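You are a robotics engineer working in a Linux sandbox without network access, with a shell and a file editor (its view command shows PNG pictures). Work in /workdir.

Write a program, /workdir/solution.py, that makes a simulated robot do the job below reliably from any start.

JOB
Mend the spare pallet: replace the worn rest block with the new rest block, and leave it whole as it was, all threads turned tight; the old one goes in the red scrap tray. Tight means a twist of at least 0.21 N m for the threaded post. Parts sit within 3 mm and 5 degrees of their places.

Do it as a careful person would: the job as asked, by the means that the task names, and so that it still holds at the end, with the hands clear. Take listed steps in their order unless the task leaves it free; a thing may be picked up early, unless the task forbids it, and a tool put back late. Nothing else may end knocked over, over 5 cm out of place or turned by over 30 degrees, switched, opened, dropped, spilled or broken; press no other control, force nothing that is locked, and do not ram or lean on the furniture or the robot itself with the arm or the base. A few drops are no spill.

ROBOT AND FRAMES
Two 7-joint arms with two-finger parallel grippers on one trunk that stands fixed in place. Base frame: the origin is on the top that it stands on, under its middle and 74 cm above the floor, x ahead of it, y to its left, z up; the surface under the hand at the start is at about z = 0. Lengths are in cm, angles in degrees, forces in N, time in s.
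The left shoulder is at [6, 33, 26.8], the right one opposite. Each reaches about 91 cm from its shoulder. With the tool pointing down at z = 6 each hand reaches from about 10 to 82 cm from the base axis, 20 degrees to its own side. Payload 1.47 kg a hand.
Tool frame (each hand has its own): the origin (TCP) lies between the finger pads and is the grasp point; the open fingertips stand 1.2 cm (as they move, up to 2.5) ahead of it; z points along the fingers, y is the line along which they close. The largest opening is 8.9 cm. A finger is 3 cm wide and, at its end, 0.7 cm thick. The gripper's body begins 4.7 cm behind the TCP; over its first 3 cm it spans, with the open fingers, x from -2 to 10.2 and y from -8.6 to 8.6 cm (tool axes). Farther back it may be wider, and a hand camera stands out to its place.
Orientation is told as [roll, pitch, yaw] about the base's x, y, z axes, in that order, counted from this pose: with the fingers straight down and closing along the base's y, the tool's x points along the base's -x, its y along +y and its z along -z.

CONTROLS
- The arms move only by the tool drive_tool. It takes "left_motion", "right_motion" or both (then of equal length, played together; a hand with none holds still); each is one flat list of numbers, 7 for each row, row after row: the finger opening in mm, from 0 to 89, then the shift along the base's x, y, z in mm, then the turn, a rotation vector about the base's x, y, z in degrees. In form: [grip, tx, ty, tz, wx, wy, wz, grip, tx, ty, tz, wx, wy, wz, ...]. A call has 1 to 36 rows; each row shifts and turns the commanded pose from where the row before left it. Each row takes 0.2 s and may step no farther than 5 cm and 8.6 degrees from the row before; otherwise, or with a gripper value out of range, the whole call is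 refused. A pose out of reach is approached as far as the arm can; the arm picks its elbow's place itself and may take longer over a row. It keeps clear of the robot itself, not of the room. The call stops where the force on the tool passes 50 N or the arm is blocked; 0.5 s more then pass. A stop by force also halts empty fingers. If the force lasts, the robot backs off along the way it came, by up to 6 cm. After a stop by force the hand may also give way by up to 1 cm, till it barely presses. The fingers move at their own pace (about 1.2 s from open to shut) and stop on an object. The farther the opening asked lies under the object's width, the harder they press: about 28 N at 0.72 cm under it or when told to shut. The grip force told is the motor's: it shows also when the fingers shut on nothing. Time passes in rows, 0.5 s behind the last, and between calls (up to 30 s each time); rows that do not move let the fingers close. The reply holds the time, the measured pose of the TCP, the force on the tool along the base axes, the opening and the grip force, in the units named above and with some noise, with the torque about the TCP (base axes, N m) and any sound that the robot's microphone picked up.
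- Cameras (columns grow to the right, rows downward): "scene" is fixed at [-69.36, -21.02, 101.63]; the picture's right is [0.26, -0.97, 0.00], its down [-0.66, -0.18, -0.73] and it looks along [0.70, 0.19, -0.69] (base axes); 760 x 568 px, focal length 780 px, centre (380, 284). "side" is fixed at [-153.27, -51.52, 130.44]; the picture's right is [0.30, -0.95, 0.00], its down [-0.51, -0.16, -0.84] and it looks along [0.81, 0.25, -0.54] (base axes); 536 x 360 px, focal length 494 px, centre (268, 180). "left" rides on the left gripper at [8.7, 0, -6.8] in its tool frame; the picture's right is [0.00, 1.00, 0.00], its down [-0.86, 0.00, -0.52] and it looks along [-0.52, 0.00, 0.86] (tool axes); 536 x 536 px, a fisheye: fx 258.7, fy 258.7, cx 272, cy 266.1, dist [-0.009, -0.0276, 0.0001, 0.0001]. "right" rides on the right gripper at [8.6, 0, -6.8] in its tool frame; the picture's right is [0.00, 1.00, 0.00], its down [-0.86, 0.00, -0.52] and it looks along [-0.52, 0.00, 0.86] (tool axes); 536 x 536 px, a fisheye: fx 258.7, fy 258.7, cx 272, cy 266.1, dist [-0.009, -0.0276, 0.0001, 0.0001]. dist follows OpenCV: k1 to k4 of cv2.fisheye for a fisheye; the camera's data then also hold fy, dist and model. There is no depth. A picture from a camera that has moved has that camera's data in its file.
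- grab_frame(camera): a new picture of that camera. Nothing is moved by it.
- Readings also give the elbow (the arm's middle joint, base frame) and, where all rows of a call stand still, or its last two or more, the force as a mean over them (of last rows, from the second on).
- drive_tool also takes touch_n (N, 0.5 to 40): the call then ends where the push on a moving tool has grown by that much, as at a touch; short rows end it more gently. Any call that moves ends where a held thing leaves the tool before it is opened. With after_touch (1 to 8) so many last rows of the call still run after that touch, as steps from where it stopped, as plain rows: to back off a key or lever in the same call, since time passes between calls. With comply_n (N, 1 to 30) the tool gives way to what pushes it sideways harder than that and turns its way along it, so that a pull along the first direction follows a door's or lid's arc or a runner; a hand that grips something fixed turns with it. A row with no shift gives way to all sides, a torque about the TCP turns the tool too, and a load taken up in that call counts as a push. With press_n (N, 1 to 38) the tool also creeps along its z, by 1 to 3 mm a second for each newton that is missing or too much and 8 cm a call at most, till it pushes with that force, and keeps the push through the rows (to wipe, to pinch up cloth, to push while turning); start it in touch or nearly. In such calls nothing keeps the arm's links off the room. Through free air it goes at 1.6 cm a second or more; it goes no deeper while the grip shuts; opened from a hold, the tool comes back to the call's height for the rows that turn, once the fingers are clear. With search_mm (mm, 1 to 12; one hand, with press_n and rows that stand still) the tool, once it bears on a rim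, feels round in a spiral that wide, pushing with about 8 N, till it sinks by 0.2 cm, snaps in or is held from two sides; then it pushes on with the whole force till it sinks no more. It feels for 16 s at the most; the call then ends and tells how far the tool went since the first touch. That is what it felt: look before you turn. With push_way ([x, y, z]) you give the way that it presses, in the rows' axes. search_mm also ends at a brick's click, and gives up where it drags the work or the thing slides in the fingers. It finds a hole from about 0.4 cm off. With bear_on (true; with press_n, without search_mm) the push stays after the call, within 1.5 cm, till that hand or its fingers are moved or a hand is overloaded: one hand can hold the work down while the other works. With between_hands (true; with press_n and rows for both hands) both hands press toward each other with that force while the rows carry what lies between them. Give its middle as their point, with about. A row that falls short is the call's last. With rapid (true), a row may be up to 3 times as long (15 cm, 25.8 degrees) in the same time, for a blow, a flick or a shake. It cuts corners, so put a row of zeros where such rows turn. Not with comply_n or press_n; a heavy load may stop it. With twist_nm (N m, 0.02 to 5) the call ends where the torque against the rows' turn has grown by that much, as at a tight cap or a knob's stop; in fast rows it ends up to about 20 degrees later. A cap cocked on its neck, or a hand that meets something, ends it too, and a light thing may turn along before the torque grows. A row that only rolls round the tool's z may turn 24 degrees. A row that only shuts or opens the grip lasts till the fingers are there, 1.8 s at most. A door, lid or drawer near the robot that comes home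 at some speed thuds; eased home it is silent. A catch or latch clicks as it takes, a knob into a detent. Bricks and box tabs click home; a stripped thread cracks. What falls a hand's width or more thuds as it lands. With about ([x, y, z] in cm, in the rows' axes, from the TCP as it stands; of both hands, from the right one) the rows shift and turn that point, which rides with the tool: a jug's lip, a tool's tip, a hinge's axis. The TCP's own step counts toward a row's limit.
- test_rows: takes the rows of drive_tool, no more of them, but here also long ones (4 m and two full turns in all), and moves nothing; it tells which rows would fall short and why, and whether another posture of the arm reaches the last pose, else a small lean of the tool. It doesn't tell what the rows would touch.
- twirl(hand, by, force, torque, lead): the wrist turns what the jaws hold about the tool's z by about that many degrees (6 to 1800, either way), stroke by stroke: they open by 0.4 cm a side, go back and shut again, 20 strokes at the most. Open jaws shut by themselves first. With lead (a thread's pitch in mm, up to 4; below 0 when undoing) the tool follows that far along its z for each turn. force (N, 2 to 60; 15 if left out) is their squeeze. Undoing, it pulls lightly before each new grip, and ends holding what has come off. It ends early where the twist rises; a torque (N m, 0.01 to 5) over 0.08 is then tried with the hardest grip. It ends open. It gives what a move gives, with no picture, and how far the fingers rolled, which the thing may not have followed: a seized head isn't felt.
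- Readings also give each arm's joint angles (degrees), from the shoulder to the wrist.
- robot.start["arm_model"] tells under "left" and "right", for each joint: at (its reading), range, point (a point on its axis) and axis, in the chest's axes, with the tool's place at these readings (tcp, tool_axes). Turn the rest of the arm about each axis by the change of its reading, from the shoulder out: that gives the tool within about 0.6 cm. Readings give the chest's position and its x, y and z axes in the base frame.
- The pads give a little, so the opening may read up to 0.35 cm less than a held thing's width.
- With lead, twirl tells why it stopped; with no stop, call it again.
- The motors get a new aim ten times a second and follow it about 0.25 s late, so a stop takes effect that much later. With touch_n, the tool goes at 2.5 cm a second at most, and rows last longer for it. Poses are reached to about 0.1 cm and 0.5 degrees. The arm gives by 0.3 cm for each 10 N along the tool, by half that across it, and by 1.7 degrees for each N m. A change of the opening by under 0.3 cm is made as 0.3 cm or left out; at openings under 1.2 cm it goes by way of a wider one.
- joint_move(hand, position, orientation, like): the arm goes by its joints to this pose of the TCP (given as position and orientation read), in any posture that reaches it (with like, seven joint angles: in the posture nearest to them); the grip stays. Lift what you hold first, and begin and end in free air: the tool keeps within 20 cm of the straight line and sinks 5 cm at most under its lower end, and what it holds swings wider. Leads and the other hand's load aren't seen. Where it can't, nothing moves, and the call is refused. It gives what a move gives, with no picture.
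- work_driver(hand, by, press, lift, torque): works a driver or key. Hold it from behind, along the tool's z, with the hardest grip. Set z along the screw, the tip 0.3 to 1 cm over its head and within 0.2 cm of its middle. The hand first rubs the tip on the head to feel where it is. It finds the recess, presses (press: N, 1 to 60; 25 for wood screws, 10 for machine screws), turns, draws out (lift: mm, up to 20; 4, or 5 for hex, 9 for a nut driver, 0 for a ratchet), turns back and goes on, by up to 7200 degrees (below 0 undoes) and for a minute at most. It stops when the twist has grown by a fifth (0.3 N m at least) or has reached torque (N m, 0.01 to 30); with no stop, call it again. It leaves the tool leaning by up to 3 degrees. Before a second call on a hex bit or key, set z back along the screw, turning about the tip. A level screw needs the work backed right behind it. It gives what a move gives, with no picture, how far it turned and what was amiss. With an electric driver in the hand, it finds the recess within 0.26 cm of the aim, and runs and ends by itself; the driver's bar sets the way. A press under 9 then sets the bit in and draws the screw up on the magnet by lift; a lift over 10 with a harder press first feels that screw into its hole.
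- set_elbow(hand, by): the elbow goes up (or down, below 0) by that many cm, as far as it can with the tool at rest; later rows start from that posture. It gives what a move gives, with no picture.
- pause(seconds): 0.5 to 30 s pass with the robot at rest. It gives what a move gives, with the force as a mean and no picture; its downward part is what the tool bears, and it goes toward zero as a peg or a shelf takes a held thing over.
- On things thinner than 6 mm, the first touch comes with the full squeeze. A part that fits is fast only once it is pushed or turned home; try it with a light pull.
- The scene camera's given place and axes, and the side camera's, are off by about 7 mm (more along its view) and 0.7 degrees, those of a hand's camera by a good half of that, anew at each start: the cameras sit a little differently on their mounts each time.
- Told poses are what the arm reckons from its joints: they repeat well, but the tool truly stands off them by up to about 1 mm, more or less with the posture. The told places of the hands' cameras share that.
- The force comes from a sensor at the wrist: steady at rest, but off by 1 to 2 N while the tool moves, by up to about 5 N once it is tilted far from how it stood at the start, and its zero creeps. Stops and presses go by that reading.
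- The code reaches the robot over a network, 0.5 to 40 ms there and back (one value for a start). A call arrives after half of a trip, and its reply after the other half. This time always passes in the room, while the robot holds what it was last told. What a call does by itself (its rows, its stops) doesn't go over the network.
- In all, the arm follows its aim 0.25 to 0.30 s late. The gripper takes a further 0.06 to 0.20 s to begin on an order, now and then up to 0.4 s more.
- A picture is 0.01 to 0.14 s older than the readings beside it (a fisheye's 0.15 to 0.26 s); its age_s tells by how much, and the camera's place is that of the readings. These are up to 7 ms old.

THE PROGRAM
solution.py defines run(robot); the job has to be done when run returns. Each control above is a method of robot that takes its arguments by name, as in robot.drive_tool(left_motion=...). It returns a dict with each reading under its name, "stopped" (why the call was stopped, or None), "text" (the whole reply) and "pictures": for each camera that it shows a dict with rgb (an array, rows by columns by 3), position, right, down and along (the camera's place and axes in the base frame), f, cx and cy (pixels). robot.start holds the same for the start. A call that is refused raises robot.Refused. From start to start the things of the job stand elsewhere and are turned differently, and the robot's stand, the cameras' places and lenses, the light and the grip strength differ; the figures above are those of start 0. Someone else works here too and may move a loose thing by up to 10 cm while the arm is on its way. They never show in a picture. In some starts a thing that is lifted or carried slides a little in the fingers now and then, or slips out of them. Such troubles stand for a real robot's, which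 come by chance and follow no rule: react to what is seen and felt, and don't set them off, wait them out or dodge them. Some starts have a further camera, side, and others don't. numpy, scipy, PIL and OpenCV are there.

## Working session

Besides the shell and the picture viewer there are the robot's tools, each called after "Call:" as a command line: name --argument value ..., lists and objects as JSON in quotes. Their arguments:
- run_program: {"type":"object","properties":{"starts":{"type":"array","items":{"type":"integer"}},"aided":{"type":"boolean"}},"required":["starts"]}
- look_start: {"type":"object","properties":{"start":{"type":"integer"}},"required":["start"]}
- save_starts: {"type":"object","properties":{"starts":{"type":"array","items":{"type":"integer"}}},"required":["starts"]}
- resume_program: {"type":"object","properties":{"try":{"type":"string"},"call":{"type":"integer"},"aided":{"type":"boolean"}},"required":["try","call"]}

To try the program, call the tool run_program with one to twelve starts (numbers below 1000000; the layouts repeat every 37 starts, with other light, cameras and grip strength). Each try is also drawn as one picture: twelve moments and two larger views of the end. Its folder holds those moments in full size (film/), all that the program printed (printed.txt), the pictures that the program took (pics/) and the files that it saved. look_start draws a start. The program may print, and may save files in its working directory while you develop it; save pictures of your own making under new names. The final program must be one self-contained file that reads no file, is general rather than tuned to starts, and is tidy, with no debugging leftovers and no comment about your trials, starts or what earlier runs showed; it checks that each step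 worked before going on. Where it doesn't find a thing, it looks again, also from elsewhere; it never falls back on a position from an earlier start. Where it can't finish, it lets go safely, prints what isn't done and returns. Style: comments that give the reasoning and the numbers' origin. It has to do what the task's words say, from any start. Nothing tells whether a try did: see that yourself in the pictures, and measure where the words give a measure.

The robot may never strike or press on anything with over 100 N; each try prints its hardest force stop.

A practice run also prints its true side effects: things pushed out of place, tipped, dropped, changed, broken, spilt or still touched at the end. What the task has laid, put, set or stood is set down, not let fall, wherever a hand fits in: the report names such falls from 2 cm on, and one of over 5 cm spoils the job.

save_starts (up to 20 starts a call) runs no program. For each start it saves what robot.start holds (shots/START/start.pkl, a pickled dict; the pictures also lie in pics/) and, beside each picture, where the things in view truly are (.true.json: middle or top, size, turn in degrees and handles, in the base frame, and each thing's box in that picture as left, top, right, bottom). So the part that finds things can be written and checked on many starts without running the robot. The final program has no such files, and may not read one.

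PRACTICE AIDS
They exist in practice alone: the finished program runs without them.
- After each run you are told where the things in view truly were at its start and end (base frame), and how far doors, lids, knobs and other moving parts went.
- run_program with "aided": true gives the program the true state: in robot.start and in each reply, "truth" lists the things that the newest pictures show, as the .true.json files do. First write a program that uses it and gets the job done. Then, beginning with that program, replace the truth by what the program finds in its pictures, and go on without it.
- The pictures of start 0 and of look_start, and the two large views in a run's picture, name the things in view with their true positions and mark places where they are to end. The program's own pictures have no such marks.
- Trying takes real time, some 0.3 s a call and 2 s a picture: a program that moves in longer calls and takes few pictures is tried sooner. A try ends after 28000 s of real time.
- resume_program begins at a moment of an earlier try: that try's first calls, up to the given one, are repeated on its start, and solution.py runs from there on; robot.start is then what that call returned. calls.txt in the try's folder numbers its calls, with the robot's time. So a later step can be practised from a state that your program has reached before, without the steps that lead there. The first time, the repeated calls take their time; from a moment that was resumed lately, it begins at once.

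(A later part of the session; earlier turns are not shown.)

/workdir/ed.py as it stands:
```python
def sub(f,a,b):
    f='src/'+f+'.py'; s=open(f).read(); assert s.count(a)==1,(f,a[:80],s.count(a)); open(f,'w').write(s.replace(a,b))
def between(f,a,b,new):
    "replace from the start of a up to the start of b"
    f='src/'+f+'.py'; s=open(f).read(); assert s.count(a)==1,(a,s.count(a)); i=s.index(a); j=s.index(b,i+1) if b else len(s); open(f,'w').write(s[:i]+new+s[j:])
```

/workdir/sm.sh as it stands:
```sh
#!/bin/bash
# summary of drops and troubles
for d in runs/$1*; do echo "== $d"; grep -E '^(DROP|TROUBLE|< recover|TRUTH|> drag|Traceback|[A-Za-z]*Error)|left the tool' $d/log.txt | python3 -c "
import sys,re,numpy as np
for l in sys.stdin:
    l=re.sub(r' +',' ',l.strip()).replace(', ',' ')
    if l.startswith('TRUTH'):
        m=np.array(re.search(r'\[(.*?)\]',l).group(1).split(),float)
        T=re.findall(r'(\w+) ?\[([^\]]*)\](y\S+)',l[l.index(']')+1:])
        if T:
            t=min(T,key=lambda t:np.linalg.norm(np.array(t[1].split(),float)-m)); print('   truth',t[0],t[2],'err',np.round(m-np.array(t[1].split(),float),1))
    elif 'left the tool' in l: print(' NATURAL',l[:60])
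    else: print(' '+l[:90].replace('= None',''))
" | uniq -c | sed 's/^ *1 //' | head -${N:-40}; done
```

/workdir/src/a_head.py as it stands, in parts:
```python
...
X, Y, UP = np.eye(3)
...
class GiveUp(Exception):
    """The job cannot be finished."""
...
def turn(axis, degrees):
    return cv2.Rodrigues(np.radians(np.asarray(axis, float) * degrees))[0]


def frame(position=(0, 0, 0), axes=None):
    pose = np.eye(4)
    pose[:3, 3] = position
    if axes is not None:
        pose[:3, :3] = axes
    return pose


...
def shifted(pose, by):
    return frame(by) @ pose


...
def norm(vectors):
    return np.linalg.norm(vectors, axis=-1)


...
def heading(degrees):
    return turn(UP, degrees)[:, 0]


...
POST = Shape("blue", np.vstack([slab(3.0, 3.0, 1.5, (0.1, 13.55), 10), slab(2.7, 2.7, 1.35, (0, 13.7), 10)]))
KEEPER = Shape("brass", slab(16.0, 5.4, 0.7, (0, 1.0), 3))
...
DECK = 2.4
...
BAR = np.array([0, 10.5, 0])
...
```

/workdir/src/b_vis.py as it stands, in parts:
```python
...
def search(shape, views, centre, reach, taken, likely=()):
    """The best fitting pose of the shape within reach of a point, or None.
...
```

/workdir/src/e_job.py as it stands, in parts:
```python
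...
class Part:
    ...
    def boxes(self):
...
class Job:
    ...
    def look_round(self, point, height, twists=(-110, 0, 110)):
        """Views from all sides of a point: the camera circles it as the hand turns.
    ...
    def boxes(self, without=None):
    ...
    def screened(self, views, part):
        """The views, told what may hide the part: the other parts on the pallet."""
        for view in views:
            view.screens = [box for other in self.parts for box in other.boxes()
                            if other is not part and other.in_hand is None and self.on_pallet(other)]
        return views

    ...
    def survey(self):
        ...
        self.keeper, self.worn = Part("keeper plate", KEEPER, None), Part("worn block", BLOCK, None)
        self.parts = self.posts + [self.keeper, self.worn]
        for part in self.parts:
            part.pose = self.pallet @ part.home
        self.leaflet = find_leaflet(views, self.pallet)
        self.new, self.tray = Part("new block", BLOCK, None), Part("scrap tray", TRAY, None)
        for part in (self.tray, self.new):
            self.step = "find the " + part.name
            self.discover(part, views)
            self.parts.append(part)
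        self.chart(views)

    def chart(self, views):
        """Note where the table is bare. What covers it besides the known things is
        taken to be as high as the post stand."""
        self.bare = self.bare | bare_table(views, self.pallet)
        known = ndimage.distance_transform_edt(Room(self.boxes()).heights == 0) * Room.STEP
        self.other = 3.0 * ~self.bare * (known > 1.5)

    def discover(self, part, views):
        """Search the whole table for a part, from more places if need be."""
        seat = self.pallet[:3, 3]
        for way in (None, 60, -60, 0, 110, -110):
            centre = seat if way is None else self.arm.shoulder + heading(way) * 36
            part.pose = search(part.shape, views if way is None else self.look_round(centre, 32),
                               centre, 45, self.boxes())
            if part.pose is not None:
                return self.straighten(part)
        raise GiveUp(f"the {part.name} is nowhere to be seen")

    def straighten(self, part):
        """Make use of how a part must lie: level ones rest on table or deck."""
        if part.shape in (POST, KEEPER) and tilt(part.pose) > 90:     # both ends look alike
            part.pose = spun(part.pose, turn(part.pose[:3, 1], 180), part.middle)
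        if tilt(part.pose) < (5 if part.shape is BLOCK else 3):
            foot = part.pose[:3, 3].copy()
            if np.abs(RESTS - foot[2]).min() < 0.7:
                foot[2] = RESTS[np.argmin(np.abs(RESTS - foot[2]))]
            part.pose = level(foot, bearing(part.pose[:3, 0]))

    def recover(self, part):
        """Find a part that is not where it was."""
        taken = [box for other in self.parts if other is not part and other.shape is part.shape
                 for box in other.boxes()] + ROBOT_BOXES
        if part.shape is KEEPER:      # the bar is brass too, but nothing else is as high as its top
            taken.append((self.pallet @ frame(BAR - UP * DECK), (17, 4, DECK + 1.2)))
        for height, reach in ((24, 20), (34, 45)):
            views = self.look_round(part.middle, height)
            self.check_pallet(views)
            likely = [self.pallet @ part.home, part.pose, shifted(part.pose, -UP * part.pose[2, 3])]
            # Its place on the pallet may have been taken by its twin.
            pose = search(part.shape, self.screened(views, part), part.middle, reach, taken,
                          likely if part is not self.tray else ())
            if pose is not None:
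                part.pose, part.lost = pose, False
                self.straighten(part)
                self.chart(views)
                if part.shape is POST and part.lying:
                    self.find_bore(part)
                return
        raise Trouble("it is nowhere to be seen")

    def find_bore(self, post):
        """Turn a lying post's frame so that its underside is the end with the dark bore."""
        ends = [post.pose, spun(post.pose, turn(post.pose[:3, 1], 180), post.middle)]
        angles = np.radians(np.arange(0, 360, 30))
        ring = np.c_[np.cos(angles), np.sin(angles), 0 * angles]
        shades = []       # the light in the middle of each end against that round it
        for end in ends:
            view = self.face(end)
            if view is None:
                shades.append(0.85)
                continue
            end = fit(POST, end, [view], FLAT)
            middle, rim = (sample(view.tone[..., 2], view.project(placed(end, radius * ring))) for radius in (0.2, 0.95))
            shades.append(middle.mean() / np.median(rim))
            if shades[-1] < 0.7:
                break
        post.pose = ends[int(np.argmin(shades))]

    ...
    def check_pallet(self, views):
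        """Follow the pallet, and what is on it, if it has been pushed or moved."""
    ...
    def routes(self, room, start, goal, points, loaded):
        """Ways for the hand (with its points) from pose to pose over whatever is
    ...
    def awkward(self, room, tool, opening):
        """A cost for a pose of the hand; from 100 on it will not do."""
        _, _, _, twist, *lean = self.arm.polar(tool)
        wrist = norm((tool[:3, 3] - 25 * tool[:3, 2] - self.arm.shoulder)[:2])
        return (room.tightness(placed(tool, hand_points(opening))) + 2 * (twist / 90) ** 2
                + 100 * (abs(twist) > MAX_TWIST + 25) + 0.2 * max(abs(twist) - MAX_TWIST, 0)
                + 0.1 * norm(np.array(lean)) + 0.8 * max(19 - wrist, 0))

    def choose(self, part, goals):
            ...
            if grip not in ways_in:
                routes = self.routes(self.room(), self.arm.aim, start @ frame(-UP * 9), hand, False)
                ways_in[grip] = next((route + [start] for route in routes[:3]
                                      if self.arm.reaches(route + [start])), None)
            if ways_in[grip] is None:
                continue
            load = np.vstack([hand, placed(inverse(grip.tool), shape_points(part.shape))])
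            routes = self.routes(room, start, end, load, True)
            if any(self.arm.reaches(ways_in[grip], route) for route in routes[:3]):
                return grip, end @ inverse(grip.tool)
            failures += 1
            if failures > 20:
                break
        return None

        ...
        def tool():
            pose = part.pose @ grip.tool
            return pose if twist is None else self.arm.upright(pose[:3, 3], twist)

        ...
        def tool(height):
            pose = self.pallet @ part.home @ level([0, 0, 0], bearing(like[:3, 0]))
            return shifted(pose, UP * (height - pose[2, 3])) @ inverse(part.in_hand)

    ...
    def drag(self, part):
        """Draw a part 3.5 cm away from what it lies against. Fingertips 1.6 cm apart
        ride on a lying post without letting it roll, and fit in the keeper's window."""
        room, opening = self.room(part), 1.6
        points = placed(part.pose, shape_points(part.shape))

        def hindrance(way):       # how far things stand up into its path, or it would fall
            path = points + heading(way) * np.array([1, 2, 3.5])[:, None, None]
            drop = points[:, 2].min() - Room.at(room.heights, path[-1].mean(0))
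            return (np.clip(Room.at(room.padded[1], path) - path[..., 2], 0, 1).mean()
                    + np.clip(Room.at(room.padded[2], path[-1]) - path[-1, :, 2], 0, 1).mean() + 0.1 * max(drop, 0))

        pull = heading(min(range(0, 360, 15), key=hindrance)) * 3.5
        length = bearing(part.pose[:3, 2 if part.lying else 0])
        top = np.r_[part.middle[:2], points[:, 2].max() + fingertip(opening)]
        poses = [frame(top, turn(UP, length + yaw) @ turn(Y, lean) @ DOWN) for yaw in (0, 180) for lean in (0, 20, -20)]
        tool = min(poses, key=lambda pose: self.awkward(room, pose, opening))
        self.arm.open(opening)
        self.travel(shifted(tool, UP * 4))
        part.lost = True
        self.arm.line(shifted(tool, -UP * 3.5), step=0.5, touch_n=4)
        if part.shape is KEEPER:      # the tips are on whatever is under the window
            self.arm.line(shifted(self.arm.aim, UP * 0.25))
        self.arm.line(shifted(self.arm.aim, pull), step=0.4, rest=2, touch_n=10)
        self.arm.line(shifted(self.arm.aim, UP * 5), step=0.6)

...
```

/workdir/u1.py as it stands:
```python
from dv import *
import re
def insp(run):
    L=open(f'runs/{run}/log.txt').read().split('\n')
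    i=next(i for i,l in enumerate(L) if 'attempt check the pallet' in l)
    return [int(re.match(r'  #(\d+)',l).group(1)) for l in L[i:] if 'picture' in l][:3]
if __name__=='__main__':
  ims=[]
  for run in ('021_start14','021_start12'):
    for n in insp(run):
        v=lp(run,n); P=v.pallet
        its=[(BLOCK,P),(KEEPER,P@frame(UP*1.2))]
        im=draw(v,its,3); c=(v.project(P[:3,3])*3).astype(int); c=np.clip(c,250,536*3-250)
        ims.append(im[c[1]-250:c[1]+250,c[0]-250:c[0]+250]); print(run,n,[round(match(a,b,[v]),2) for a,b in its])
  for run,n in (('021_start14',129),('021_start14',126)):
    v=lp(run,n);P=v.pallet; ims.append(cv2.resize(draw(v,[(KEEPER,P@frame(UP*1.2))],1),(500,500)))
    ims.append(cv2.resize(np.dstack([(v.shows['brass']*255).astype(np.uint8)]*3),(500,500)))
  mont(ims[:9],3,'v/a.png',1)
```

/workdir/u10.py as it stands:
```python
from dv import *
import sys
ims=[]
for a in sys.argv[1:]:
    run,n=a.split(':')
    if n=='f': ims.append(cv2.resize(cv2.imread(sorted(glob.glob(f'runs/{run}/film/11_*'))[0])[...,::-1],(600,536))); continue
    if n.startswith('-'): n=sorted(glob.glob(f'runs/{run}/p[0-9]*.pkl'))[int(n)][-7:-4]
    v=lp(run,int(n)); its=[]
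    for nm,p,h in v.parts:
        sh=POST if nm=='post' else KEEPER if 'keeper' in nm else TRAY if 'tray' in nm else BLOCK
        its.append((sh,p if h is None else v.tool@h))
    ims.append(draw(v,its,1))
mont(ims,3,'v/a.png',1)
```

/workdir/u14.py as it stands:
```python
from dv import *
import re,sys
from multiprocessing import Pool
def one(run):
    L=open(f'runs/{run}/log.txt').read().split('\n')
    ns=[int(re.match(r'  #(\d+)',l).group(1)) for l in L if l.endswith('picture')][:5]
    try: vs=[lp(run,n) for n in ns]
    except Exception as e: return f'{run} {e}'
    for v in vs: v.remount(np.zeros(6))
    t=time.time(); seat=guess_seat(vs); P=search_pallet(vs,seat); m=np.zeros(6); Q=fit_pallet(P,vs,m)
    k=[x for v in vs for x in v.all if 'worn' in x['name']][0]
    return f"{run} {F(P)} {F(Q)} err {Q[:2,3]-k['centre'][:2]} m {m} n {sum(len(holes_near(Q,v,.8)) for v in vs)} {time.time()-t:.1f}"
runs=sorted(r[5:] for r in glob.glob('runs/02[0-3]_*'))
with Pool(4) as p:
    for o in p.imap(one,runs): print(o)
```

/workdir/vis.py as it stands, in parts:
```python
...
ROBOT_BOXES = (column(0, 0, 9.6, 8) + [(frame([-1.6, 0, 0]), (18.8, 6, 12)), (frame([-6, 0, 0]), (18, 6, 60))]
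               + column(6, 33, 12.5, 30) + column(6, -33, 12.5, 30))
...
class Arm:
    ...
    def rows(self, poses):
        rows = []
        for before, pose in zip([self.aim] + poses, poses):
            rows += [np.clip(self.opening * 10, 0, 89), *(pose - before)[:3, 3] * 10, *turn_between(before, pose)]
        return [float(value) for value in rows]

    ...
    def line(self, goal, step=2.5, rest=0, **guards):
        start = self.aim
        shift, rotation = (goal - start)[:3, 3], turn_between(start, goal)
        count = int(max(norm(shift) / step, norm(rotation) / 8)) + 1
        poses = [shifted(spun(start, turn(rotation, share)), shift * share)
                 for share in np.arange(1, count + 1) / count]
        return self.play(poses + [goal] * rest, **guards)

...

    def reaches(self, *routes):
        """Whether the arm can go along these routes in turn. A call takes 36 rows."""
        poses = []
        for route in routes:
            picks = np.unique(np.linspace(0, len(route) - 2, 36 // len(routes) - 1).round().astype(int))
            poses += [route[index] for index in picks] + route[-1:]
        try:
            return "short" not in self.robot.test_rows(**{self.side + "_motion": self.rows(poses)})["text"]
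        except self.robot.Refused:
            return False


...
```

```bash
cd /workdir && sed -i 's/^    try: vs=\[lp/    if len(ns)<5: return run+" no pictures"\n    try: vs=[lp/; s/Pool(4)/Pool(2)/' u14.py && python3 u14.py 2>&1 | cut -c1-170
```

```text
020_start0 [27.07 22.02  2.4 ]y-135.3t0.0 [27.1  22.25  2.4 ]y-135.1t0.0 err [ 0.1  -0.25] m [ 0.01  0.06  0.55  0.03 -0.34 -0.23] n 17 0.7
020_start1 no pictures
020_start10 [ 26.95 -22.49   2.4 ]y-45.5t0.0 [ 27.   -22.45   2.4 ]y-45.5t0.0 err [-0.    0.05] m [ 0.08 -0.08 -0.41  0.25  0.   -0.01] n 18 0.7
020_start12 no pictures
020_start14 no pictures
020_start15 [27.05 22.66  2.4 ]y-134.2t0.0 [26.94 22.64  2.4 ]y-134.5t0.0 err [-0.06  0.14] m [ 0.02  0.11  0.23 -0.17  0.37  0.19] n 18 0.7
020_start23 [20.04 15.17  2.4 ]y-134.8t0.0 [19.97 15.23  2.4 ]y-134.8t0.0 err [ 0.07 -0.17] m [-0.03  0.39  0.09 -0.31 -0.    0.02] n 18 0.7
020_start34 [23.41 24.96  2.4 ]y-89.8t0.0 [23.35 24.92  2.4 ]y-89.8t0.0 err [ 0.15 -0.08] m [ 0.23  0.17 -0.07 -0.21 -0.01 -0.07] n 18 0.7
020_start4 [27.2  22.57  2.4 ]y-134.7t0.0 [27.22 22.59  2.4 ]y-134.9t0.0 err [0.22 0.09] m [-0.18 -0.22 -0.01  0.11 -0.16 -0.03] n 17 0.7
020_start6 no pictures
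020_start7 no pictures
020_start8 no pictures
021_start1 [27.01 29.56  2.4 ]y-135.5t0.0 [27.04 29.64  2.4 ]y-135.4t0.0 err [0.04 0.04] m [-0.28  0.13 -0.2  -0.05 -0.35 -0.14] n 18 0.7
021_start11 [26.85 29.81  2.4 ]y-135.0t0.0 [26.96 29.7   2.4 ]y-135.1t0.0 err [-0.04  0.1 ] m [-0.33 -0.02 -1.24  0.19  0.66  0.35] n 17 0.7
021_start12 [27.09 29.3   2.4 ]y-134.8t0.0 [27.02 29.38  2.4 ]y-135.0t0.0 err [ 0.02 -0.22] m [ 0.43 -0.27  1.1   0.4   0.08 -0.02] n 18 0.7
021_start13 [ 27.25 -29.66   2.4 ]y-45.0t0.0 [ 27.08 -29.57   2.4 ]y-45.0t0.0 err [0.08 0.03] m [-0.    0.1   0.64  0.08 -0.29 -0.15] n 17 0.7
021_start14 [ 26.99 -29.53   2.4 ]y-45.0t0.0 [ 27.   -29.57   2.4 ]y-45.0t0.0 err [-0.    0.03] m [-0.1  -0.44  0.04  0.13  0.28  0.22] n 17 0.7
021_start15 [27.01 22.64  2.4 ]y-134.4t0.0 [26.94 22.64  2.4 ]y-134.4t0.0 err [-0.06  0.14] m [ 0.04  0.15  0.25 -0.12  0.34  0.15] n 18 0.7
021_start23 [20.02 15.17  2.4 ]y-134.5t0.0 [19.97 15.21  2.4 ]y-134.8t0.0 err [ 0.07 -0.19] m [ 0.02  0.43  0.11 -0.23 -0.07 -0.04] n 18 0.7
021_start3 [26.85 29.6   2.4 ]y-135.1t0.0 [26.91 29.47  2.4 ]y-135.1t0.0 err [-0.09 -0.13] m [ 0.41 -0.15 -0.17  0.03  0.04 -0.01] n 17 0.7
021_start6 [27.18 22.25  2.4 ]y-135.0t0.0 [27.04 22.28  2.4 ]y-135.2t0.0 err [ 0.04 -0.22] m [ 0.13  0.39  0.39 -0.11 -0.05 -0.06] n 18 0.7
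021_start7 [ 27.15 -29.54   2.4 ]y-44.7t0.0 [ 27.13 -29.56   2.4 ]y-45.0t0.0 err [0.13 0.04] m [ 0.39 -0.14 -0.23 -0.44  0.17  0.05] n 17 0.7
021_start8 [ 27.06 -29.7    2.4 ]y-45.8t0.0 [ 26.99 -29.53   2.4 ]y-45.4t0.0 err [-0.01  0.07] m [ 0.01 -0.08 -0.48 -0.53 -0.16 -0.04] n 17 0.7
021_start9 [27.06 29.74  2.4 ]y-135.0t0.0 [26.91 29.63  2.4 ]y-135.2t0.0 err [-0.09  0.03] m [ 0.15 -0.1   0.57  0.06  0.17  0.06] n 17 0.7
022_start15 [27.02 22.69  2.4 ]y-134.7t0.0 [26.94 22.66  2.4 ]y-134.5t0.0 err [-0.06  0.16] m [ 0.1   0.06  0.21 -0.29  0.26  0.13] n 18 0.7
022_start16 [ 26.87 -29.55   2.4 ]y-45.0t0.0 [ 27.   -29.59   2.4 ]y-45.2t0.0 err [-0.    0.01] m [-0.11 -0.1  -0.5  -0.45 -0.03  0.02] n 17 0.7
022_start17 [27.01 29.65  2.4 ]y-135.3t0.0 [26.93 29.71  2.4 ]y-135.4t0.0 err [-0.07  0.11] m [ 0.05  0.24  0.33 -0.1   0.1   0.03] n 17 0.7
022_start18 [27.07 22.69  2.4 ]y-135.0t0.0 [26.98 22.57  2.4 ]y-134.9t0.0 err [-0.02  0.07] m [ 0.15  0.28 -0.14 -0.17  0.41  0.13] n 17 0.7
022_start19 [ 26.8  -29.62   2.4 ]y-45.3t0.0 [ 26.99 -29.59   2.4 ]y-45.2t0.0 err [-0.01  0.01] m [ 0.35  0.29 -1.22  0.15  0.23  0.07] n 17 0.7
022_start21 [26.9  29.52  2.4 ]y-134.5t0.0 [26.85 29.49  2.4 ]y-134.6t0.0 err [-0.15 -0.11] m [ 0.59 -0.14  0.38  0.05  0.13  0.02] n 17 0.7
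022_start22 [26.9  29.88  2.4 ]y-134.7t0.0 [26.87 29.68  2.4 ]y-134.8t0.0 err [-0.13  0.08] m [ 0.36  0.11 -0.15 -0.12  0.61  0.15] n 17 0.7
022_start7 [ 27.1  -29.46   2.4 ]y-44.7t0.0 [ 27.13 -29.56   2.4 ]y-45.1t0.0 err [0.13 0.04] m [ 0.33 -0.14 -0.24 -0.44  0.24  0.18] n 17 0.7
023_start24 [ 26.96 -29.31   2.4 ]y-45.3t0.0 [ 26.95 -29.63   2.4 ]y-45.2t0.0 err [-0.05 -0.03] m [ 0.74 -0.01  0.63  0.12  0.66  0.2 ] n 17 0.7
023_start25 [26.93 29.44  2.4 ]y-135.3t0.0 [26.97 29.4   2.4 ]y-135.1t0.0 err [-0.03 -0.2 ] m [ 0.11 -0.3  -0.35 -0.44 -0.27 -0.18] n 17 0.7
023_start26 [26.97 29.47  2.4 ]y-135.0t0.0 [26.92 29.37  2.4 ]y-135.1t0.0 err [-0.08 -0.23] m [-0.04  0.21 -0.22  0.01  0.31  0.17] n 17 0.7
023_start27 [ 27.09 -29.61   2.4 ]y-45.6t0.0 [ 27.04 -29.47   2.4 ]y-45.5t0.0 err [0.04 0.13] m [-0.31  0.02 -0.57 -0.02  0.36  0.26] n 17 0.7
023_start28 [ 27.2  -29.38   2.4 ]y-45.0t0.0 [ 27.14 -29.46   2.4 ]y-45.1t0.0 err [0.14 0.14] m [ 0.14  0.22  0.43 -0.04  0.08 -0.  ] n 18 0.7
023_start29 [26.98 22.46  2.4 ]y-134.7t0.0 [27.   22.62  2.4 ]y-134.8t0.0 err [-0.    0.12] m [-0.6   0.27 -0.04 -0.34 -0.06  0.03] n 17 0.7
023_start30 [ 27.01 -29.54   2.4 ]y-45.1t0.0 [ 27.05 -29.55   2.4 ]y-45.1t0.0 err [0.05 0.05] m [ 0.08 -0.18 -0.08  0.05  0.   -0.  ] n 18 0.7
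023_start31 [23.4  25.78  2.4 ]y-135.6t0.0 [23.44 25.88  2.4 ]y-135.6t0.0 err [-0.06 -0.12] m [-0.23  0.13 -0.12 -0.34 -0.07 -0.06] n 18 0.7
```

```bash
cd /workdir && cat u7.py; grep -v '^  #' runs/023_start27/log.txt | cut -c1-200 | head -70
```

```text
from u1 import *
def job(v):
    j=Job(None); j.pallet=v.pallet; j.parts=[]
    k=0
    for n,p,h in v.parts:
        sh=POST if n=='post' else KEEPER if 'keeper' in n else TRAY if 'tray' in n else BLOCK
        q=Part(n,sh,p,STUDS[k] if sh is POST else 0); k+=sh is POST; q.in_hand=h; j.parts.append(q)
    return j
if __name__=='__main__':
  for run in sorted(glob.glob('runs/021_*')):
    run=run[5:]
    try: vs=[lp(run,n) for n in insp(run)]
    except StopIteration: continue
    j=job(vs[0]); s=run
    for q in j.parts:
        if j.on_pallet(q):
            T=fit(q.shape,j.pallet@q.home,j.screened(vs,q),STANDING); s+=f" {q.name[:4]} {match(q.shape,T,vs):.2f} {(inverse(j.pallet@q.home)@T)[:3,3]}"
    print(s)
  for n in (129,149):
    v=lp('021_start14',n); j=job(v); q=j.parts[2]; T=fit(KEEPER,q.pose,j.screened([v],q),FLAT,.6); print(F(T),match(KEEPER,T,[v]))
  for ns in ((154,157,160),(174,177,180)):
    vs=[lp('021_start14',n) for n in ns]; j=job(vs[0]); q=j.parts[2]; j.screened(vs,q)
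    print(F(search(KEEPER,vs,q.middle,20,[(j.pallet @ frame([0, 11, -DECK]), (17.5, 4.6, DECK + 1.2))],[j.pallet@q.home,q.pose])))
> survey
< fit_pallet = [ 27.04 -29.47   2.4 ]y-45.5t0.0  
< search = [ 54.47 -50.04   0.  ]y140.4t0.0  
< discover <scrap tray [ 54.47 -50.04   0.  ]y140.4t0.0> = None  
< search = [ 37.49 -54.35   0.  ]y19.2t0.0  cpu3.9
< discover <new block [ 37.49 -54.35   0.  ]y19.2t0.0> = None  cpu3.9
< survey = None pallet [ 27.04 -29.47   2.4 ]y-45.5t0.0 cpu6.4
> attempt take post 1 off  <post [ 22.83 -25.19   4.6 ]y-45.5t0.0>
< choose <post [ 22.83 -25.19   4.6 ]y-45.5t0.0> = (<grip w3.0 [ 0.   0.  11.7] lean0 c0.0> [19.04 -4.47  0.  ]y-120.0t0.0)  
> take <post [ 22.83 -25.19   4.6 ]y-45.5t0.0> <grip w3.0 [ 0.   0.  11.7] lean0 c0.0>
> unscrew <post [ 22.83 -25.19   4.6 ]y-45.5t0.0> <grip w3.0 [ 0.   0.  11.7] lean0 c0.0>
< fit_pallet = [ 27.04 -29.51   2.4 ]y-45.3t0.0  
< check_pallet = None pallet [ 27.04 -29.47   2.4 ]y-45.5t0.0 
< confirm <post [ 22.82 -25.24   4.6 ]y-45.5t0.0> = 0.05  
< confirm <post [ 22.84 -25.21   4.6 ]y-45.5t0.0> = 0.03  
< unscrew <post [ 22.82 -25.29   5.67]y-45.5t0.0> = None  
< take <post [ 22.82 -25.29   5.67]y-45.5t0.0 hand [ 0.03 -0.1  11.7 ]y-159.4t179.8> = None  
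> set_down <post [ 22.82 -25.29   5.67]y-45.5t0.0 hand [ 0.03 -0.1  11.7 ]y-159.4t179.8> [19.04 -4.47  0.  ]y-120.0t0.0
DROP take post 0.87 [20.87 -7.58  3.2 ]y-109.2t0.2
> release <post [ 22.82 -25.29   5.67]y-45.5t0.0 hand [ 0.03 -0.1  11.7 ]y-159.4t179.8> 0.00
TROUBLE it is not where it was
!! confirm it is not where it was
!! release it is not where it was
!! set_down it is not where it was
> let_go
< let_go = None  
> recover <post [19.14 -4.42  0.  ]y-119.9t0.0 LOST>
< fit_pallet = [ 26.83 -29.51   2.4 ]y-45.5t0.0  
< check_pallet = None pallet [ 27.04 -29.47   2.4 ]y-45.5t0.0 
< search = [ 20.04 -13.53   1.45]y97.6t89.6  
> find_bore <post [ 20.04 -13.53   1.45]y97.6t89.6>
< find_bore <post [18.23  0.05  1.55]y-82.4t90.4> = None  
TRUTH [19.14 -6.74  1.5 ] new [37.7, -54.5, 3.3]y-160.0t0 keep[27.0, -29.5, 4.1]y-45.0t0 thre[19.1, -6.8, 1.5]y8.0t90 thre[31.3, -33.8, 11.5]y-45.0t0 worn[27.0, -29.5, 5.7]y-45.0t0
< recover <post [18.23  0.05  1.55]y-82.4t90.4> = None  cpu1.6
< choose <post [18.23  0.05  1.55]y-82.4t90.4> = (<grip w3.0 [1.48 0.   9.1 ] lean75 c3.1> [19.04 -4.47  0.  ]y120.0t0.0)  
> take <post [18.23  0.05  1.55]y-82.4t90.4> <grip w3.0 [1.48 0.   9.1 ] lean75 c3.1>
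< confirm <post [18.32  0.    1.55]y-82.4t90.4> = 0.10  
< confirm <post [18.3  -0.01  1.55]y-82.4t90.4> = 0.03  
< take <post [18.3  -0.01  1.55]y-82.4t90.4 hand [8.46 0.   3.76]y-0.4t104.7> = None  
> set_down <post [18.3  -0.01  1.55]y-82.4t90.4 hand [8.46 0.   3.76]y-0.4t104.7> [19.04 -4.47  0.  ]y120.0t0.0
> release <post [18.3  -0.01  1.55]y-82.4t90.4 hand [8.46 0.   3.76]y-0.4t104.7> 0.00
< confirm <post [18.99 -4.57  0.  ]y120.1t0.0> = 0.03  
< release <post [18.99 -4.57  0.  ]y120.1t0.0> = None  
< set_down <post [18.99 -4.57  0.  ]y120.1t0.0> = None  
< attempt <post [18.99 -4.57  0.  ]y120.1t0.0> = None  cpu3.0
> attempt take post 2 off  <post [ 31.24 -33.75   4.6 ]y-45.5t0.0>
< choose <post [ 31.24 -33.75   4.6 ]y-45.5t0.0> = None  
TROUBLE the hand could not get round it
> let_go
< let_go = None  
< choose <post [ 31.24 -33.75   4.6 ]y-45.5t0.0> = None  
TROUBLE the hand could not get round it
> let_go
< let_go = None  
< choose <post [ 31.24 -33.75   4.6 ]y-45.5t0.0> = None  
TROUBLE the hand could not get round it
> let_go
< let_go = None  
< choose <post [ 31.24 -33.75   4.6 ]y-45.5t0.0> = None  
TROUBLE the hand could not get round it
> let_go
< let_go = None  
< choose <post [ 31.24 -33.75   4.6 ]y-45.5t0.0> = None  
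TROUBLE the hand could not get round it
> let_go
< let_go = None  
< choose <post [ 31.24 -33.75   4.6 ]y-45.5t0.0> = None  
TROUBLE the hand could not get round it
> let_go
< let_go = None  
```

```bash
cd /workdir && grep -n 'take post 2' runs/023_start27/log.txt; n=$(grep -n 'take post 2' runs/023_start27/log.txt | head -1 | cut -d: -f1); sed -n "$((n-22)),$((n+14))p" runs/023_start27/log.txt | cut -c1-330
```

```text
159:> attempt take post 2 off  <post [ 31.24 -33.75   4.6 ]y-45.5t0.0>
  #101 picture
< confirm <post [18.32  0.    1.55]y-82.4t90.4> = 0.10  
  #102 t160.0 n1 [19.79, -10.44, 7.82] [-0.2, 15.0, -82.4] F [0.2, -0.1, 0.5] T 0.02 w 5.15 0.0 q [55, -33, 0, 177, 24, 26, -63] 
  #103 t163.1 n13 touch_n=5 [19.51, -9.07, 2.97] [-0.1, 15.1, -82.4] F [0.26, 0.11, 0.55] T 0.0 w 5.15 0.0 q [77, -13, -14, 175, 44, 8, -77] 
  #104 picture
< confirm <post [18.3  -0.01  1.55]y-82.4t90.4> = 0.03  
  #105 t165.0 n3 [19.51, -9.08, 2.98] [-0.1, 15.1, -82.4] F [0.17, -0.05, 0.94] T -0.02 w 2.94 24.9 q [77, -13, -14, 175, 44, 8, -77] 
  #106 t166.3 n4 touch_n=12 [19.49, -9.19, 4.5] [-0.2, 15.0, -82.4] F [0.1, -0.1, -0.8] T 0.0 w 2.94 24.8 q [67, -19, -6, 176, 34, 13, -69] 
< take <post [18.3  -0.01  1.55]y-82.4t90.4 hand [8.46 0.   3.76]y-0.4t104.7> = None  
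> set_down <post [18.3  -0.01  1.55]y-82.4t90.4 hand [8.46 0.   3.76]y-0.4t104.7> [19.04 -4.47  0.  ]y120.0t0.0
  #107 test_rows every row is in reach
  #108 t170.7 n19 [18.24, -3.3, 10.68] [0.7, -75.2, -60.7] F [-0.17, -0.26, -1.41] T 0.04 w 2.94 24.9 q [63, 41, 31, 107, -39, 116, -5] 
  #109 t171.4 n1 [18.25, -3.3, 10.69] [0.7, -75.2, -60.7] F [-0.16, -0.36, -1.31] T 0.03 w 2.94 24.7 q [63, 41, 31, 107, -39, 116, -5] 
  #110 t173.4 n11 touch_n=3 [18.24, -3.27, 9.19] [0.6, -75.3, -60.6] F [-0.4, -0.4, 0.4] T 0.04 w 2.94 25.2 q [64, 43, 31, 106, -40, 115, -4] STOP row 8 (right hand): the force on the tool changed by as much as was asked; the 
> release <post [18.3  -0.01  1.55]y-82.4t90.4 hand [8.46 0.   3.76]y-0.4t104.7> 0.00
  #111 t174.6 n1 [18.24, -3.27, 9.19] [0.6, -75.3, -60.6] F [-0.29, -0.23, -0.01] T 0.04 w 4.35 0.1 q [64, 43, 31, 106, -40, 115, -4] 
  #112 t175.5 n8 [17.43, -1.93, 9.58] [0.5, -75.2, -60.6] F [-0.2, -0.2, -0.2] T 0.02 w 4.35 0.0 q [66, 45, 31, 103, -39, 117, -4] 
  #113 picture
< confirm <post [18.99 -4.57  0.  ]y120.1t0.0> = 0.03  
< release <post [18.99 -4.57  0.  ]y120.1t0.0> = None  
< set_down <post [18.99 -4.57  0.  ]y120.1t0.0> = None  
< attempt <post [18.99 -4.57  0.  ]y120.1t0.0> = None  cpu3.0
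> attempt take post 2 off  <post [ 31.24 -33.75   4.6 ]y-45.5t0.0>
  #114 test_rows right hand would fall short: row 1, 2 (row 1: the arm would meet the other arm; short by 8.7 cm and 0.0 degrees; another posture of the arm reaches the last pose)
  #115 test_rows right hand would fall short: row 1, 2 (row 1: the arm would meet the other arm; short by 8.7 cm and 0.0 degrees; another posture of the arm reaches the last pose)
  #116 test_rows right hand would fall short: row 1, 2 (row 1: the arm would meet the other arm; short by 8.7 cm and 0.0 degrees; another posture of the arm reaches the last pose)
< choose <post [ 31.24 -33.75   4.6 ]y-45.5t0.0> = None  
TROUBLE the hand could not get round it
> let_go
  #117 t176.5 n1 [17.44, -1.94, 9.59] [0.6, -75.3, -60.6] F [-0.24, -0.3, -0.03] T 0.04 w 4.35 0.1 q [66, 45, 31, 103, -39, 117, -4] 
  #118 t177.2 n12 touch_n=15 [17.44, -1.94, 9.59] [0.6, -75.3, -60.6] F [-0.3, -0.2, -0.1] T 0.03 w 4.35 0.1 q [66, 45, 31, 103, -39, 117, -4] 
< let_go = None  
  #119 test_rows right hand would fall short: row 1, 2 (row 1: the arm would meet the other arm; short by 8.7 cm and 0.0 degrees; another posture of the arm reaches the last pose)
  #120 test_rows right hand would fall short: row 1, 2 (row 1: the arm would meet the other arm; short by 8.7 cm and 0.0 degrees; another posture of the arm reaches the last pose)
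  #121 test_rows right hand would fall short: row 1, 2 (row 1: the arm would meet the other arm; short by 8.7 cm and 0.0 degrees; another posture of the arm reaches the last pose)
< choose <post [ 31.24 -33.75   4.6 ]y-45.5t0.0> = None  
TROUBLE the hand could not get round it
```

```bash
cd /workdir && N=24 ./sm.sh 023_start30; grep -n '> drag' runs/023_start30/log.txt | head -3; n=$(grep -n '> drag' runs/023_start30/log.txt | head -1 | cut -d: -f1); sed -n "$((n-8)),$((n+16))p" runs/023_start30/log.txt | sed -e 's/ q \[[^]]*\]//' | cut -c1-250
```

```text
== runs/023_start30
 DROP take the keeper 0.6 [ 37.01 -20.68 8.21]y-45.2t0.3
 TROUBLE it slipped out of the fingers
   truth keep y-45.0t27 err [ 0.   0.1 -0.1]
 < recover <keeper plate [ 38.87 -18.19 1.14]y134.9t25.2>  cpu1.4
 > drag <keeper plate [ 38.87 -18.19 1.14]y134.9t25.2>
 TROUBLE the hand could not get round it
   truth keep y-45.0t16 err [-0.  0.  0.]
 < recover <keeper plate [ 39.11 -17.96 0.74]y135.0t13.9>  cpu2.1
 > drag <keeper plate [ 39.11 -17.96 0.74]y135.0t13.9>
 TROUBLE the hand could not get round it
   truth keep y-45.0t16 err [-0.  0.  0.]
 < recover <keeper plate [ 39.07 -17.99 0.74]y135.2t13.9>  cpu1.9
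 > drag <keeper plate [ 39.07 -17.99 0.74]y135.2t13.9>
 TROUBLE the hand could not get round it
   truth keep y-45.0t16 err [-0.   0.   0.1]
 < recover <keeper plate [ 39.08 -17.98 0.77]y135.0t14.3>  cpu2.0
 > drag <keeper plate [ 39.08 -17.98 0.77]y135.0t14.3>
 TROUBLE the hand could not get round it
   truth keep y-45.0t16 err [-0.   0.   0.1]
 < recover <keeper plate [ 39.09 -17.99 0.77]y135.0t14.3>  cpu1.5
 > drag <keeper plate [ 39.09 -17.99 0.77]y135.0t14.3>
 TROUBLE the hand could not get round it
   truth keep y-45.0t16 err [-0.  0.  0.]
 < recover <keeper plate [ 39.1 -17.98 0.76]y135.0t14.2>  cpu1.7
209:> drag <keeper plate [ 38.87 -18.19   1.14]y134.9t25.2>
239:> drag <keeper plate [ 39.11 -17.96   0.74]y135.0t13.9>
269:> drag <keeper plate [ 39.07 -17.99   0.74]y135.2t13.9>
  #147 t249.6 n16 [36.93, -20.64, 23.98] [0.1, -0.1, -48.5] F [0.12, 0.22, -0.08] T 0.0 w 4.36 0.0 
  #148 picture
< fit_pallet = [ 27.01 -29.52   2.4 ]y-45.1t0.0  
< check_pallet = None pallet [ 27.05 -29.55   2.4 ]y-45.1t0.0 
< search = [ 38.87 -18.19   1.14]y134.9t25.2  cpu1.0
TRUTH [ 39.02 -18.04   1.59] new [29.5, -48.6, 3.3]y-11.0t0 keep[39.0, -18.1, 1.7]y-45.0t27 thre[17.1, -6.7, 6.9]y0.0t0 thre[55.0, -27.5, 6.9]y-60.0t0 worn[27.0, -29.6, 5.7]y-45.0t0
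< recover <keeper plate [ 38.87 -18.19   1.14]y134.9t25.2> = None  cpu1.4
< choose <keeper plate [ 38.87 -18.19   1.14]y134.9t25.2> = None  
> drag <keeper plate [ 38.87 -18.19   1.14]y134.9t25.2>
  #149 t252.1 n1 [36.93, -20.64, 23.97] [0.1, -0.1, -48.5] F [0.09, 0.22, -0.11] T 0.01 w 1.55 0.0 
  #150 test_rows every row is in reach
  #151 t257.9 n26 [38.91, -17.99, 9.76] [0.2, -0.1, 134.9] F [0.08, 0.2, 0.03] T 0.01 w 1.55 0.1 
  #152 t261.0 n16 touch_n=4 [38.94, -17.97, 4.71] [0.2, -0.1, 134.9] F [0.2, 0.2, 1.0] T 0.01 w 1.55 0.1 STOP row 13 (right hand): the force on the tool changed by as much as was asked; the
  #153 t261.8 n1 [38.93, -18.01, 4.95] [0.2, -0.1, 134.9] F [-0.1, 0.4, 0.1] T 0.01 w 1.55 0.0 
  #154 t264.5 n11 touch_n=10 [41.38, -15.54, 4.95] [0.2, -0.1, 134.9] F [-0.05, -0.06, 0.1] T 0.01 w 1.55 0.0 
  #155 t266.8 n9 [41.4, -15.56, 9.97] [0.1, -0.1, 134.9] F [-0.1, 0.0, 0.0] T 0.0 w 1.55 0.1 
< drag <keeper plate [ 38.87 -18.19   1.14]y134.9t25.2 LOST> = None  
TROUBLE the hand could not get round it
> let_go
  #156 t267.6 n1 [41.42, -15.56, 9.96] [0.2, -0.1, 134.9] F [-0.23, 0.06, 0.05] T 0.0 w 1.55 0.0 
  #157 t270.7 n13 touch_n=15 [41.34, -15.55, 16.0] [0.1, -0.1, 134.9] F [-0.1, -0.1, -0.3] T 0.01 w 1.55 0.2 
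< let_go = None  
> recover <keeper plate [ 38.87 -18.19   1.14]y134.9t25.2 LOST>
  #158 test_rows every row is in reach
  #159 t273.1 n9 [38.93, -18.16, 24.01] [0.0, -0.2, 94.3] F [-0.55, -0.42, 0.38] T 0.01 w 1.55 0.1 
```

```bash
cd /workdir && N=40 ./sm.sh 023_start29; N=16 ./sm.sh 023_start28;  grep -l 'left the tool' runs/*/log.txt | tr '\n' ' '
```

```text
== runs/023_start29
 DROP take post 0.47 [29.8 6.42 6.82]y174.1t0.1
 TROUBLE it slipped out of the fingers
   truth thre y-107.0t108 err [-0.   0.1 -0.1]
 < recover <post [19.65 16.33 5.23]y-133.1t106.6>  cpu1.4
 > drag <post [19.65 16.33 5.23]y-133.1t106.6>
 TROUBLE the hand could not get round it
   truth thre y-106.0t107 err [ 0.   0.2 -0.1]
 < recover <post [19.2 16.41 5.18]y-133.2t106.3>  cpu1.2
 > drag <post [19.2 16.41 5.18]y-133.2t106.3>
 TROUBLE the hand could not get round it
   truth thre y-28.0t90 err [-0.1  0.1 -0.1]
 < recover <post [13.54 20.18 1.4 ]y61.8t89.9>  cpu1.1
 > drag <post [13.54 20.18 1.4 ]y61.8t89.9>
 TROUBLE the hand could not get round it
   truth thre y-27.0t90 err [-0.   0.1 -0.1]
 < recover <post [13.47 17.95 1.4 ]y61.8t89.9>  cpu1.3
 > drag <post [13.47 17.95 1.4 ]y61.8t89.9>
 TROUBLE the arm finds no way there
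 > drag <post [13.47 17.95 1.4 ]y61.8t89.9>
 TROUBLE the arm finds no way there
 > drag <post [13.47 17.95 1.4 ]y61.8t89.9>
 TROUBLE the arm finds no way there
== runs/023_start28
 DROP take post 0.51 [ 24.26 -15.05 4.99]y-82.5t0.1
 TROUBLE it slipped out of the fingers
   truth thre y25.0t0 err [ 0.1  0.1 -0.1]
 < recover <post [ 24.08 -17.54 2.4 ]y0.0t0.0>  cpu1.3
 DROP take post 0.8 [ 47.44 -26.77 3.95]y-157.5t0.1
      7  TROUBLE the hand could not get round it
runs/020_start15/log.txt runs/021_start23/log.txt runs/022_start19/log.txt 
```

```bash
cd /workdir && python3 u10.py 023_start29:-1 023_start29:-3 023_start29:f
```

```text
(no output)
```

View /workdir/v/a.png

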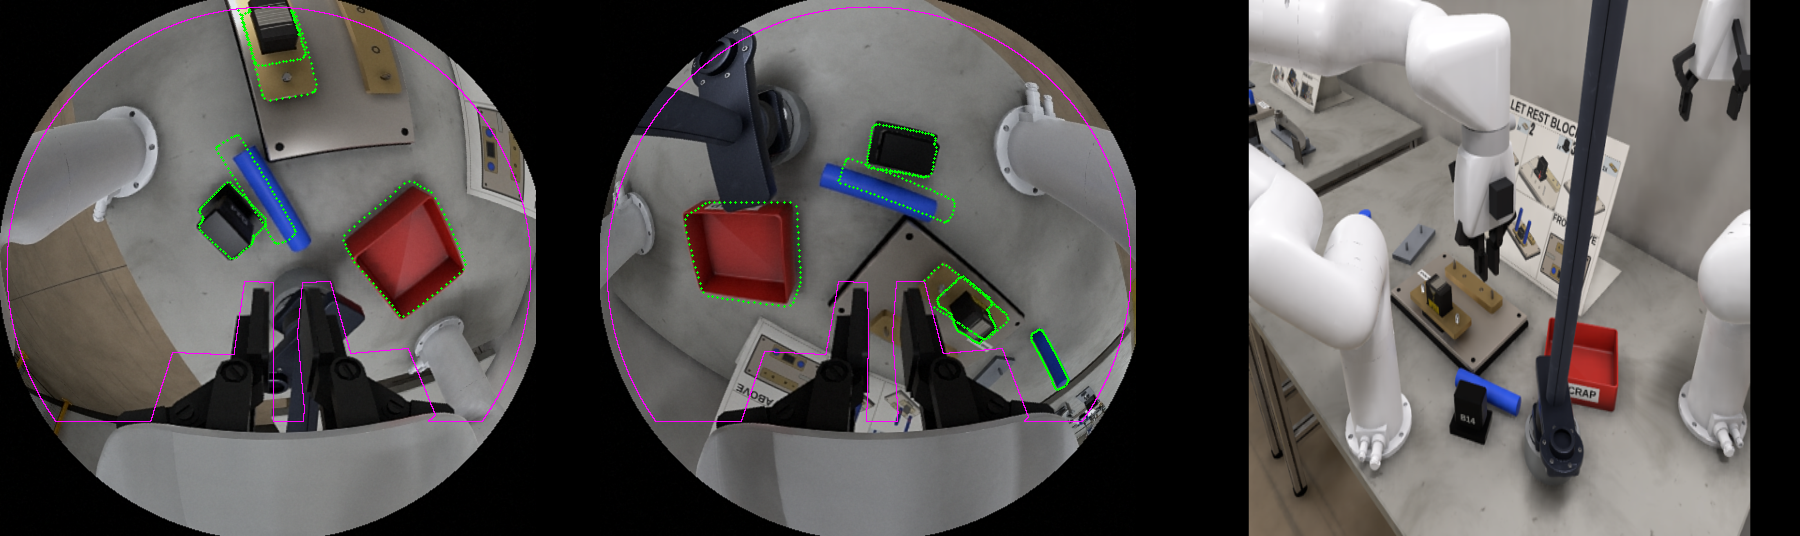

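```bash
cd /workdir && python3 - <<'E'
from ed import *
# reach test: up to two long routes and a short way out
between('d_arm','    def reaches(','        try:\n            return "short"','''    def reaches(self, *routes):
        """Whether the arm can go along these routes in turn. A call takes 36 rows."""
        poses = []
        for route in routes:
            picks = np.unique(np.linspace(0, len(route) - 2, 16).round().astype(int))
            poses += [route[index] for index in picks] + route[-1:]
''')
sub('e_job','''            if any(self.arm.reaches(ways_in[grip], route) for route in routes[:3]):''','''            way_out = [end @ frame(-UP * 9), shifted(end @ frame(-UP * 9), UP * 8)]
            if any(self.arm.reaches(ways_in[grip], route, way_out) for route in routes[:3]):''')
sub('e_job','''        wrist = norm((tool[:3, 3] - 25 * tool[:3, 2] - self.arm.shoulder)[:2])
''','''        wrist = tool[:3, 3] - 25 * tool[:3, 2]
        own, other = (norm((wrist - arm.shoulder)[:2]) for arm in (self.arm, self.idle))
''')
sub('e_job','''0.8 * max(19 - wrist, 0))''','''0.8 * max(19 - own, 0) + 0.8 * max(30 - other, 0))''')
sub('e_job','''        if part.shape is KEEPER:      # the tips are on whatever is under the window
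            self.arm.line(shifted(self.arm.aim, UP * 0.25))
        self.arm.line(shifted(self.arm.aim, pull), step=0.4, rest=2, touch_n=10)
''','''        self.arm.line(shifted(self.arm.aim, pull), step=0.3, rest=2, press_n=4, push_way=[0, 0, -1])
''')
between('e_job','    def discover(','    def straighten(','''    def discover(self, part, views, centre):
        """Search the whole table for a part, from more places if need be."""
        for way in (None, 60, -60, 0, 120, -120):
            if way is not None:
                centre = self.arm.shoulder + heading(way) * 36
                views = self.look_round(centre, 32)
            if self.locate(part, views, centre, 45):
                return
        raise GiveUp(f"the {part.name} is nowhere to be seen")

    def locate(self, part, views, centre, reach):
        """Search the views for a part. Tells whether it was found."""
        taken = ROBOT_BOXES + self.leaflet + [box for other in self.parts for box in other.boxes()
                                              if other is not part and other.shape is part.shape]
        if part.shape is KEEPER:      # the bar is brass too, but nothing else is as high as its top
            taken.append((self.pallet @ frame(BAR - UP * DECK), (17, 4, DECK + 1.2)))
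        likely = []
        if part.lost and part is not self.tray:       # it may have dropped straight down
            likely = [self.pallet @ part.home, part.pose, shifted(part.pose, -UP * part.pose[2, 3])]
        pose = search(part.shape, self.screened(views, part), centre, reach, taken, likely)
        if pose is not None:
            part.pose, part.lost = pose, False
            self.straighten(part)
        return pose is not None

''')
between('e_job','    def recover(','    def find_bore(','''    def recover(self, part):
        """Find a part that is not where it was."""
        views = self.look_round(part.middle, 24)
        self.check_pallet(views)
        if not self.locate(part, views, part.middle, 20):
            self.discover(part, self.look_round(part.middle, 34), part.middle)
        self.chart(views)
        if part.shape is POST and part.lying:
            self.find_bore(part)

''')
sub('e_job','self.discover(part, views)\n','self.discover(part, views, self.pallet[:3, 3])\n')
E
sed -n '/def survey/,/def straighten/p' src/e_job.py | head -80
```

```text
    def survey(self):
        """Find all things, and learn how the hand's camera sits."""
        arms = {side: Arm(self.robot, side) for side in ("left", "right")}
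        views = [View(picture, tool=arms[name].pose, opening=arms[name].opening) if name in arms else View(picture)
                 for name, picture in self.robot.start["pictures"].items()]
        for side, way in ((None, 0), ("left", -40), ("right", 40)):
            if side:          # the first pictures did not do: look from over the middle
                self.use(arms, side)
                views = self.look_round(self.arm.shoulder + heading(way) * 26, 36)
            seat = guess_seat(views)
            if seat is None:
                continue
            self.use(arms, "left" if seat[1] > 0 else "right")
            views = self.look_round(seat, 29, (-120, -60, 0, 60, 120))
            seat = guess_seat(views)
            pallet = None if seat is None else search_pallet(views, seat)
            self.pallet = None if pallet is None else fit_pallet(pallet, views, self.mount)
            if self.pallet is not None:
                break
        else:
            raise GiveUp("the pallet is nowhere to be seen")

        self.posts = [Part("post", POST, None, along) for along in STUDS]
        self.keeper, self.worn = Part("keeper plate", KEEPER, None), Part("worn block", BLOCK, None)
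        self.parts = self.posts + [self.keeper, self.worn]
        for part in self.parts:
            part.pose = self.pallet @ part.home
        self.leaflet = find_leaflet(views, self.pallet)
        self.new, self.tray = Part("new block", BLOCK, None), Part("scrap tray", TRAY, None)
        for part in (self.tray, self.new):
            self.step = "find the " + part.name
            self.discover(part, views, self.pallet[:3, 3])
            self.parts.append(part)
        self.chart(views)

    def chart(self, views):
        """Note where the table is bare. What covers it besides the known things is
        taken to be as high as the post stand."""
        self.bare = self.bare | bare_table(views, self.pallet)
        known = ndimage.distance_transform_edt(Room(self.boxes()).heights == 0) * Room.STEP
        self.other = 3.0 * ~self.bare * (known > 1.5)

    def discover(self, part, views, centre):
        """Search the whole table for a part, from more places if need be."""
        for way in (None, 60, -60, 0, 120, -120):
            if way is not None:
                centre = self.arm.shoulder + heading(way) * 36
                views = self.look_round(centre, 32)
            if self.locate(part, views, centre, 45):
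                return
        raise GiveUp(f"the {part.name} is nowhere to be seen")

    def locate(self, part, views, centre, reach):
        """Search the views for a part. Tells whether it was found."""
        taken = ROBOT_BOXES + self.leaflet + [box for other in self.parts for box in other.boxes()
                                              if other is not part and other.shape is part.shape]
        if part.shape is KEEPER:      # the bar is brass too, but nothing else is as high as its top
            taken.append((self.pallet @ frame(BAR - UP * DECK), (17, 4, DECK + 1.2)))
        likely = []
        if part.lost and part is not self.tray:       # it may have dropped straight down
            likely = [self.pallet @ part.home, part.pose, shifted(part.pose, -UP * part.pose[2, 3])]
        pose = search(part.shape, self.screened(views, part), centre, reach, taken, likely)
        if pose is not None:
            part.pose, part.lost = pose, False
            self.straighten(part)
        return pose is not None

    def straighten(self, part):
```

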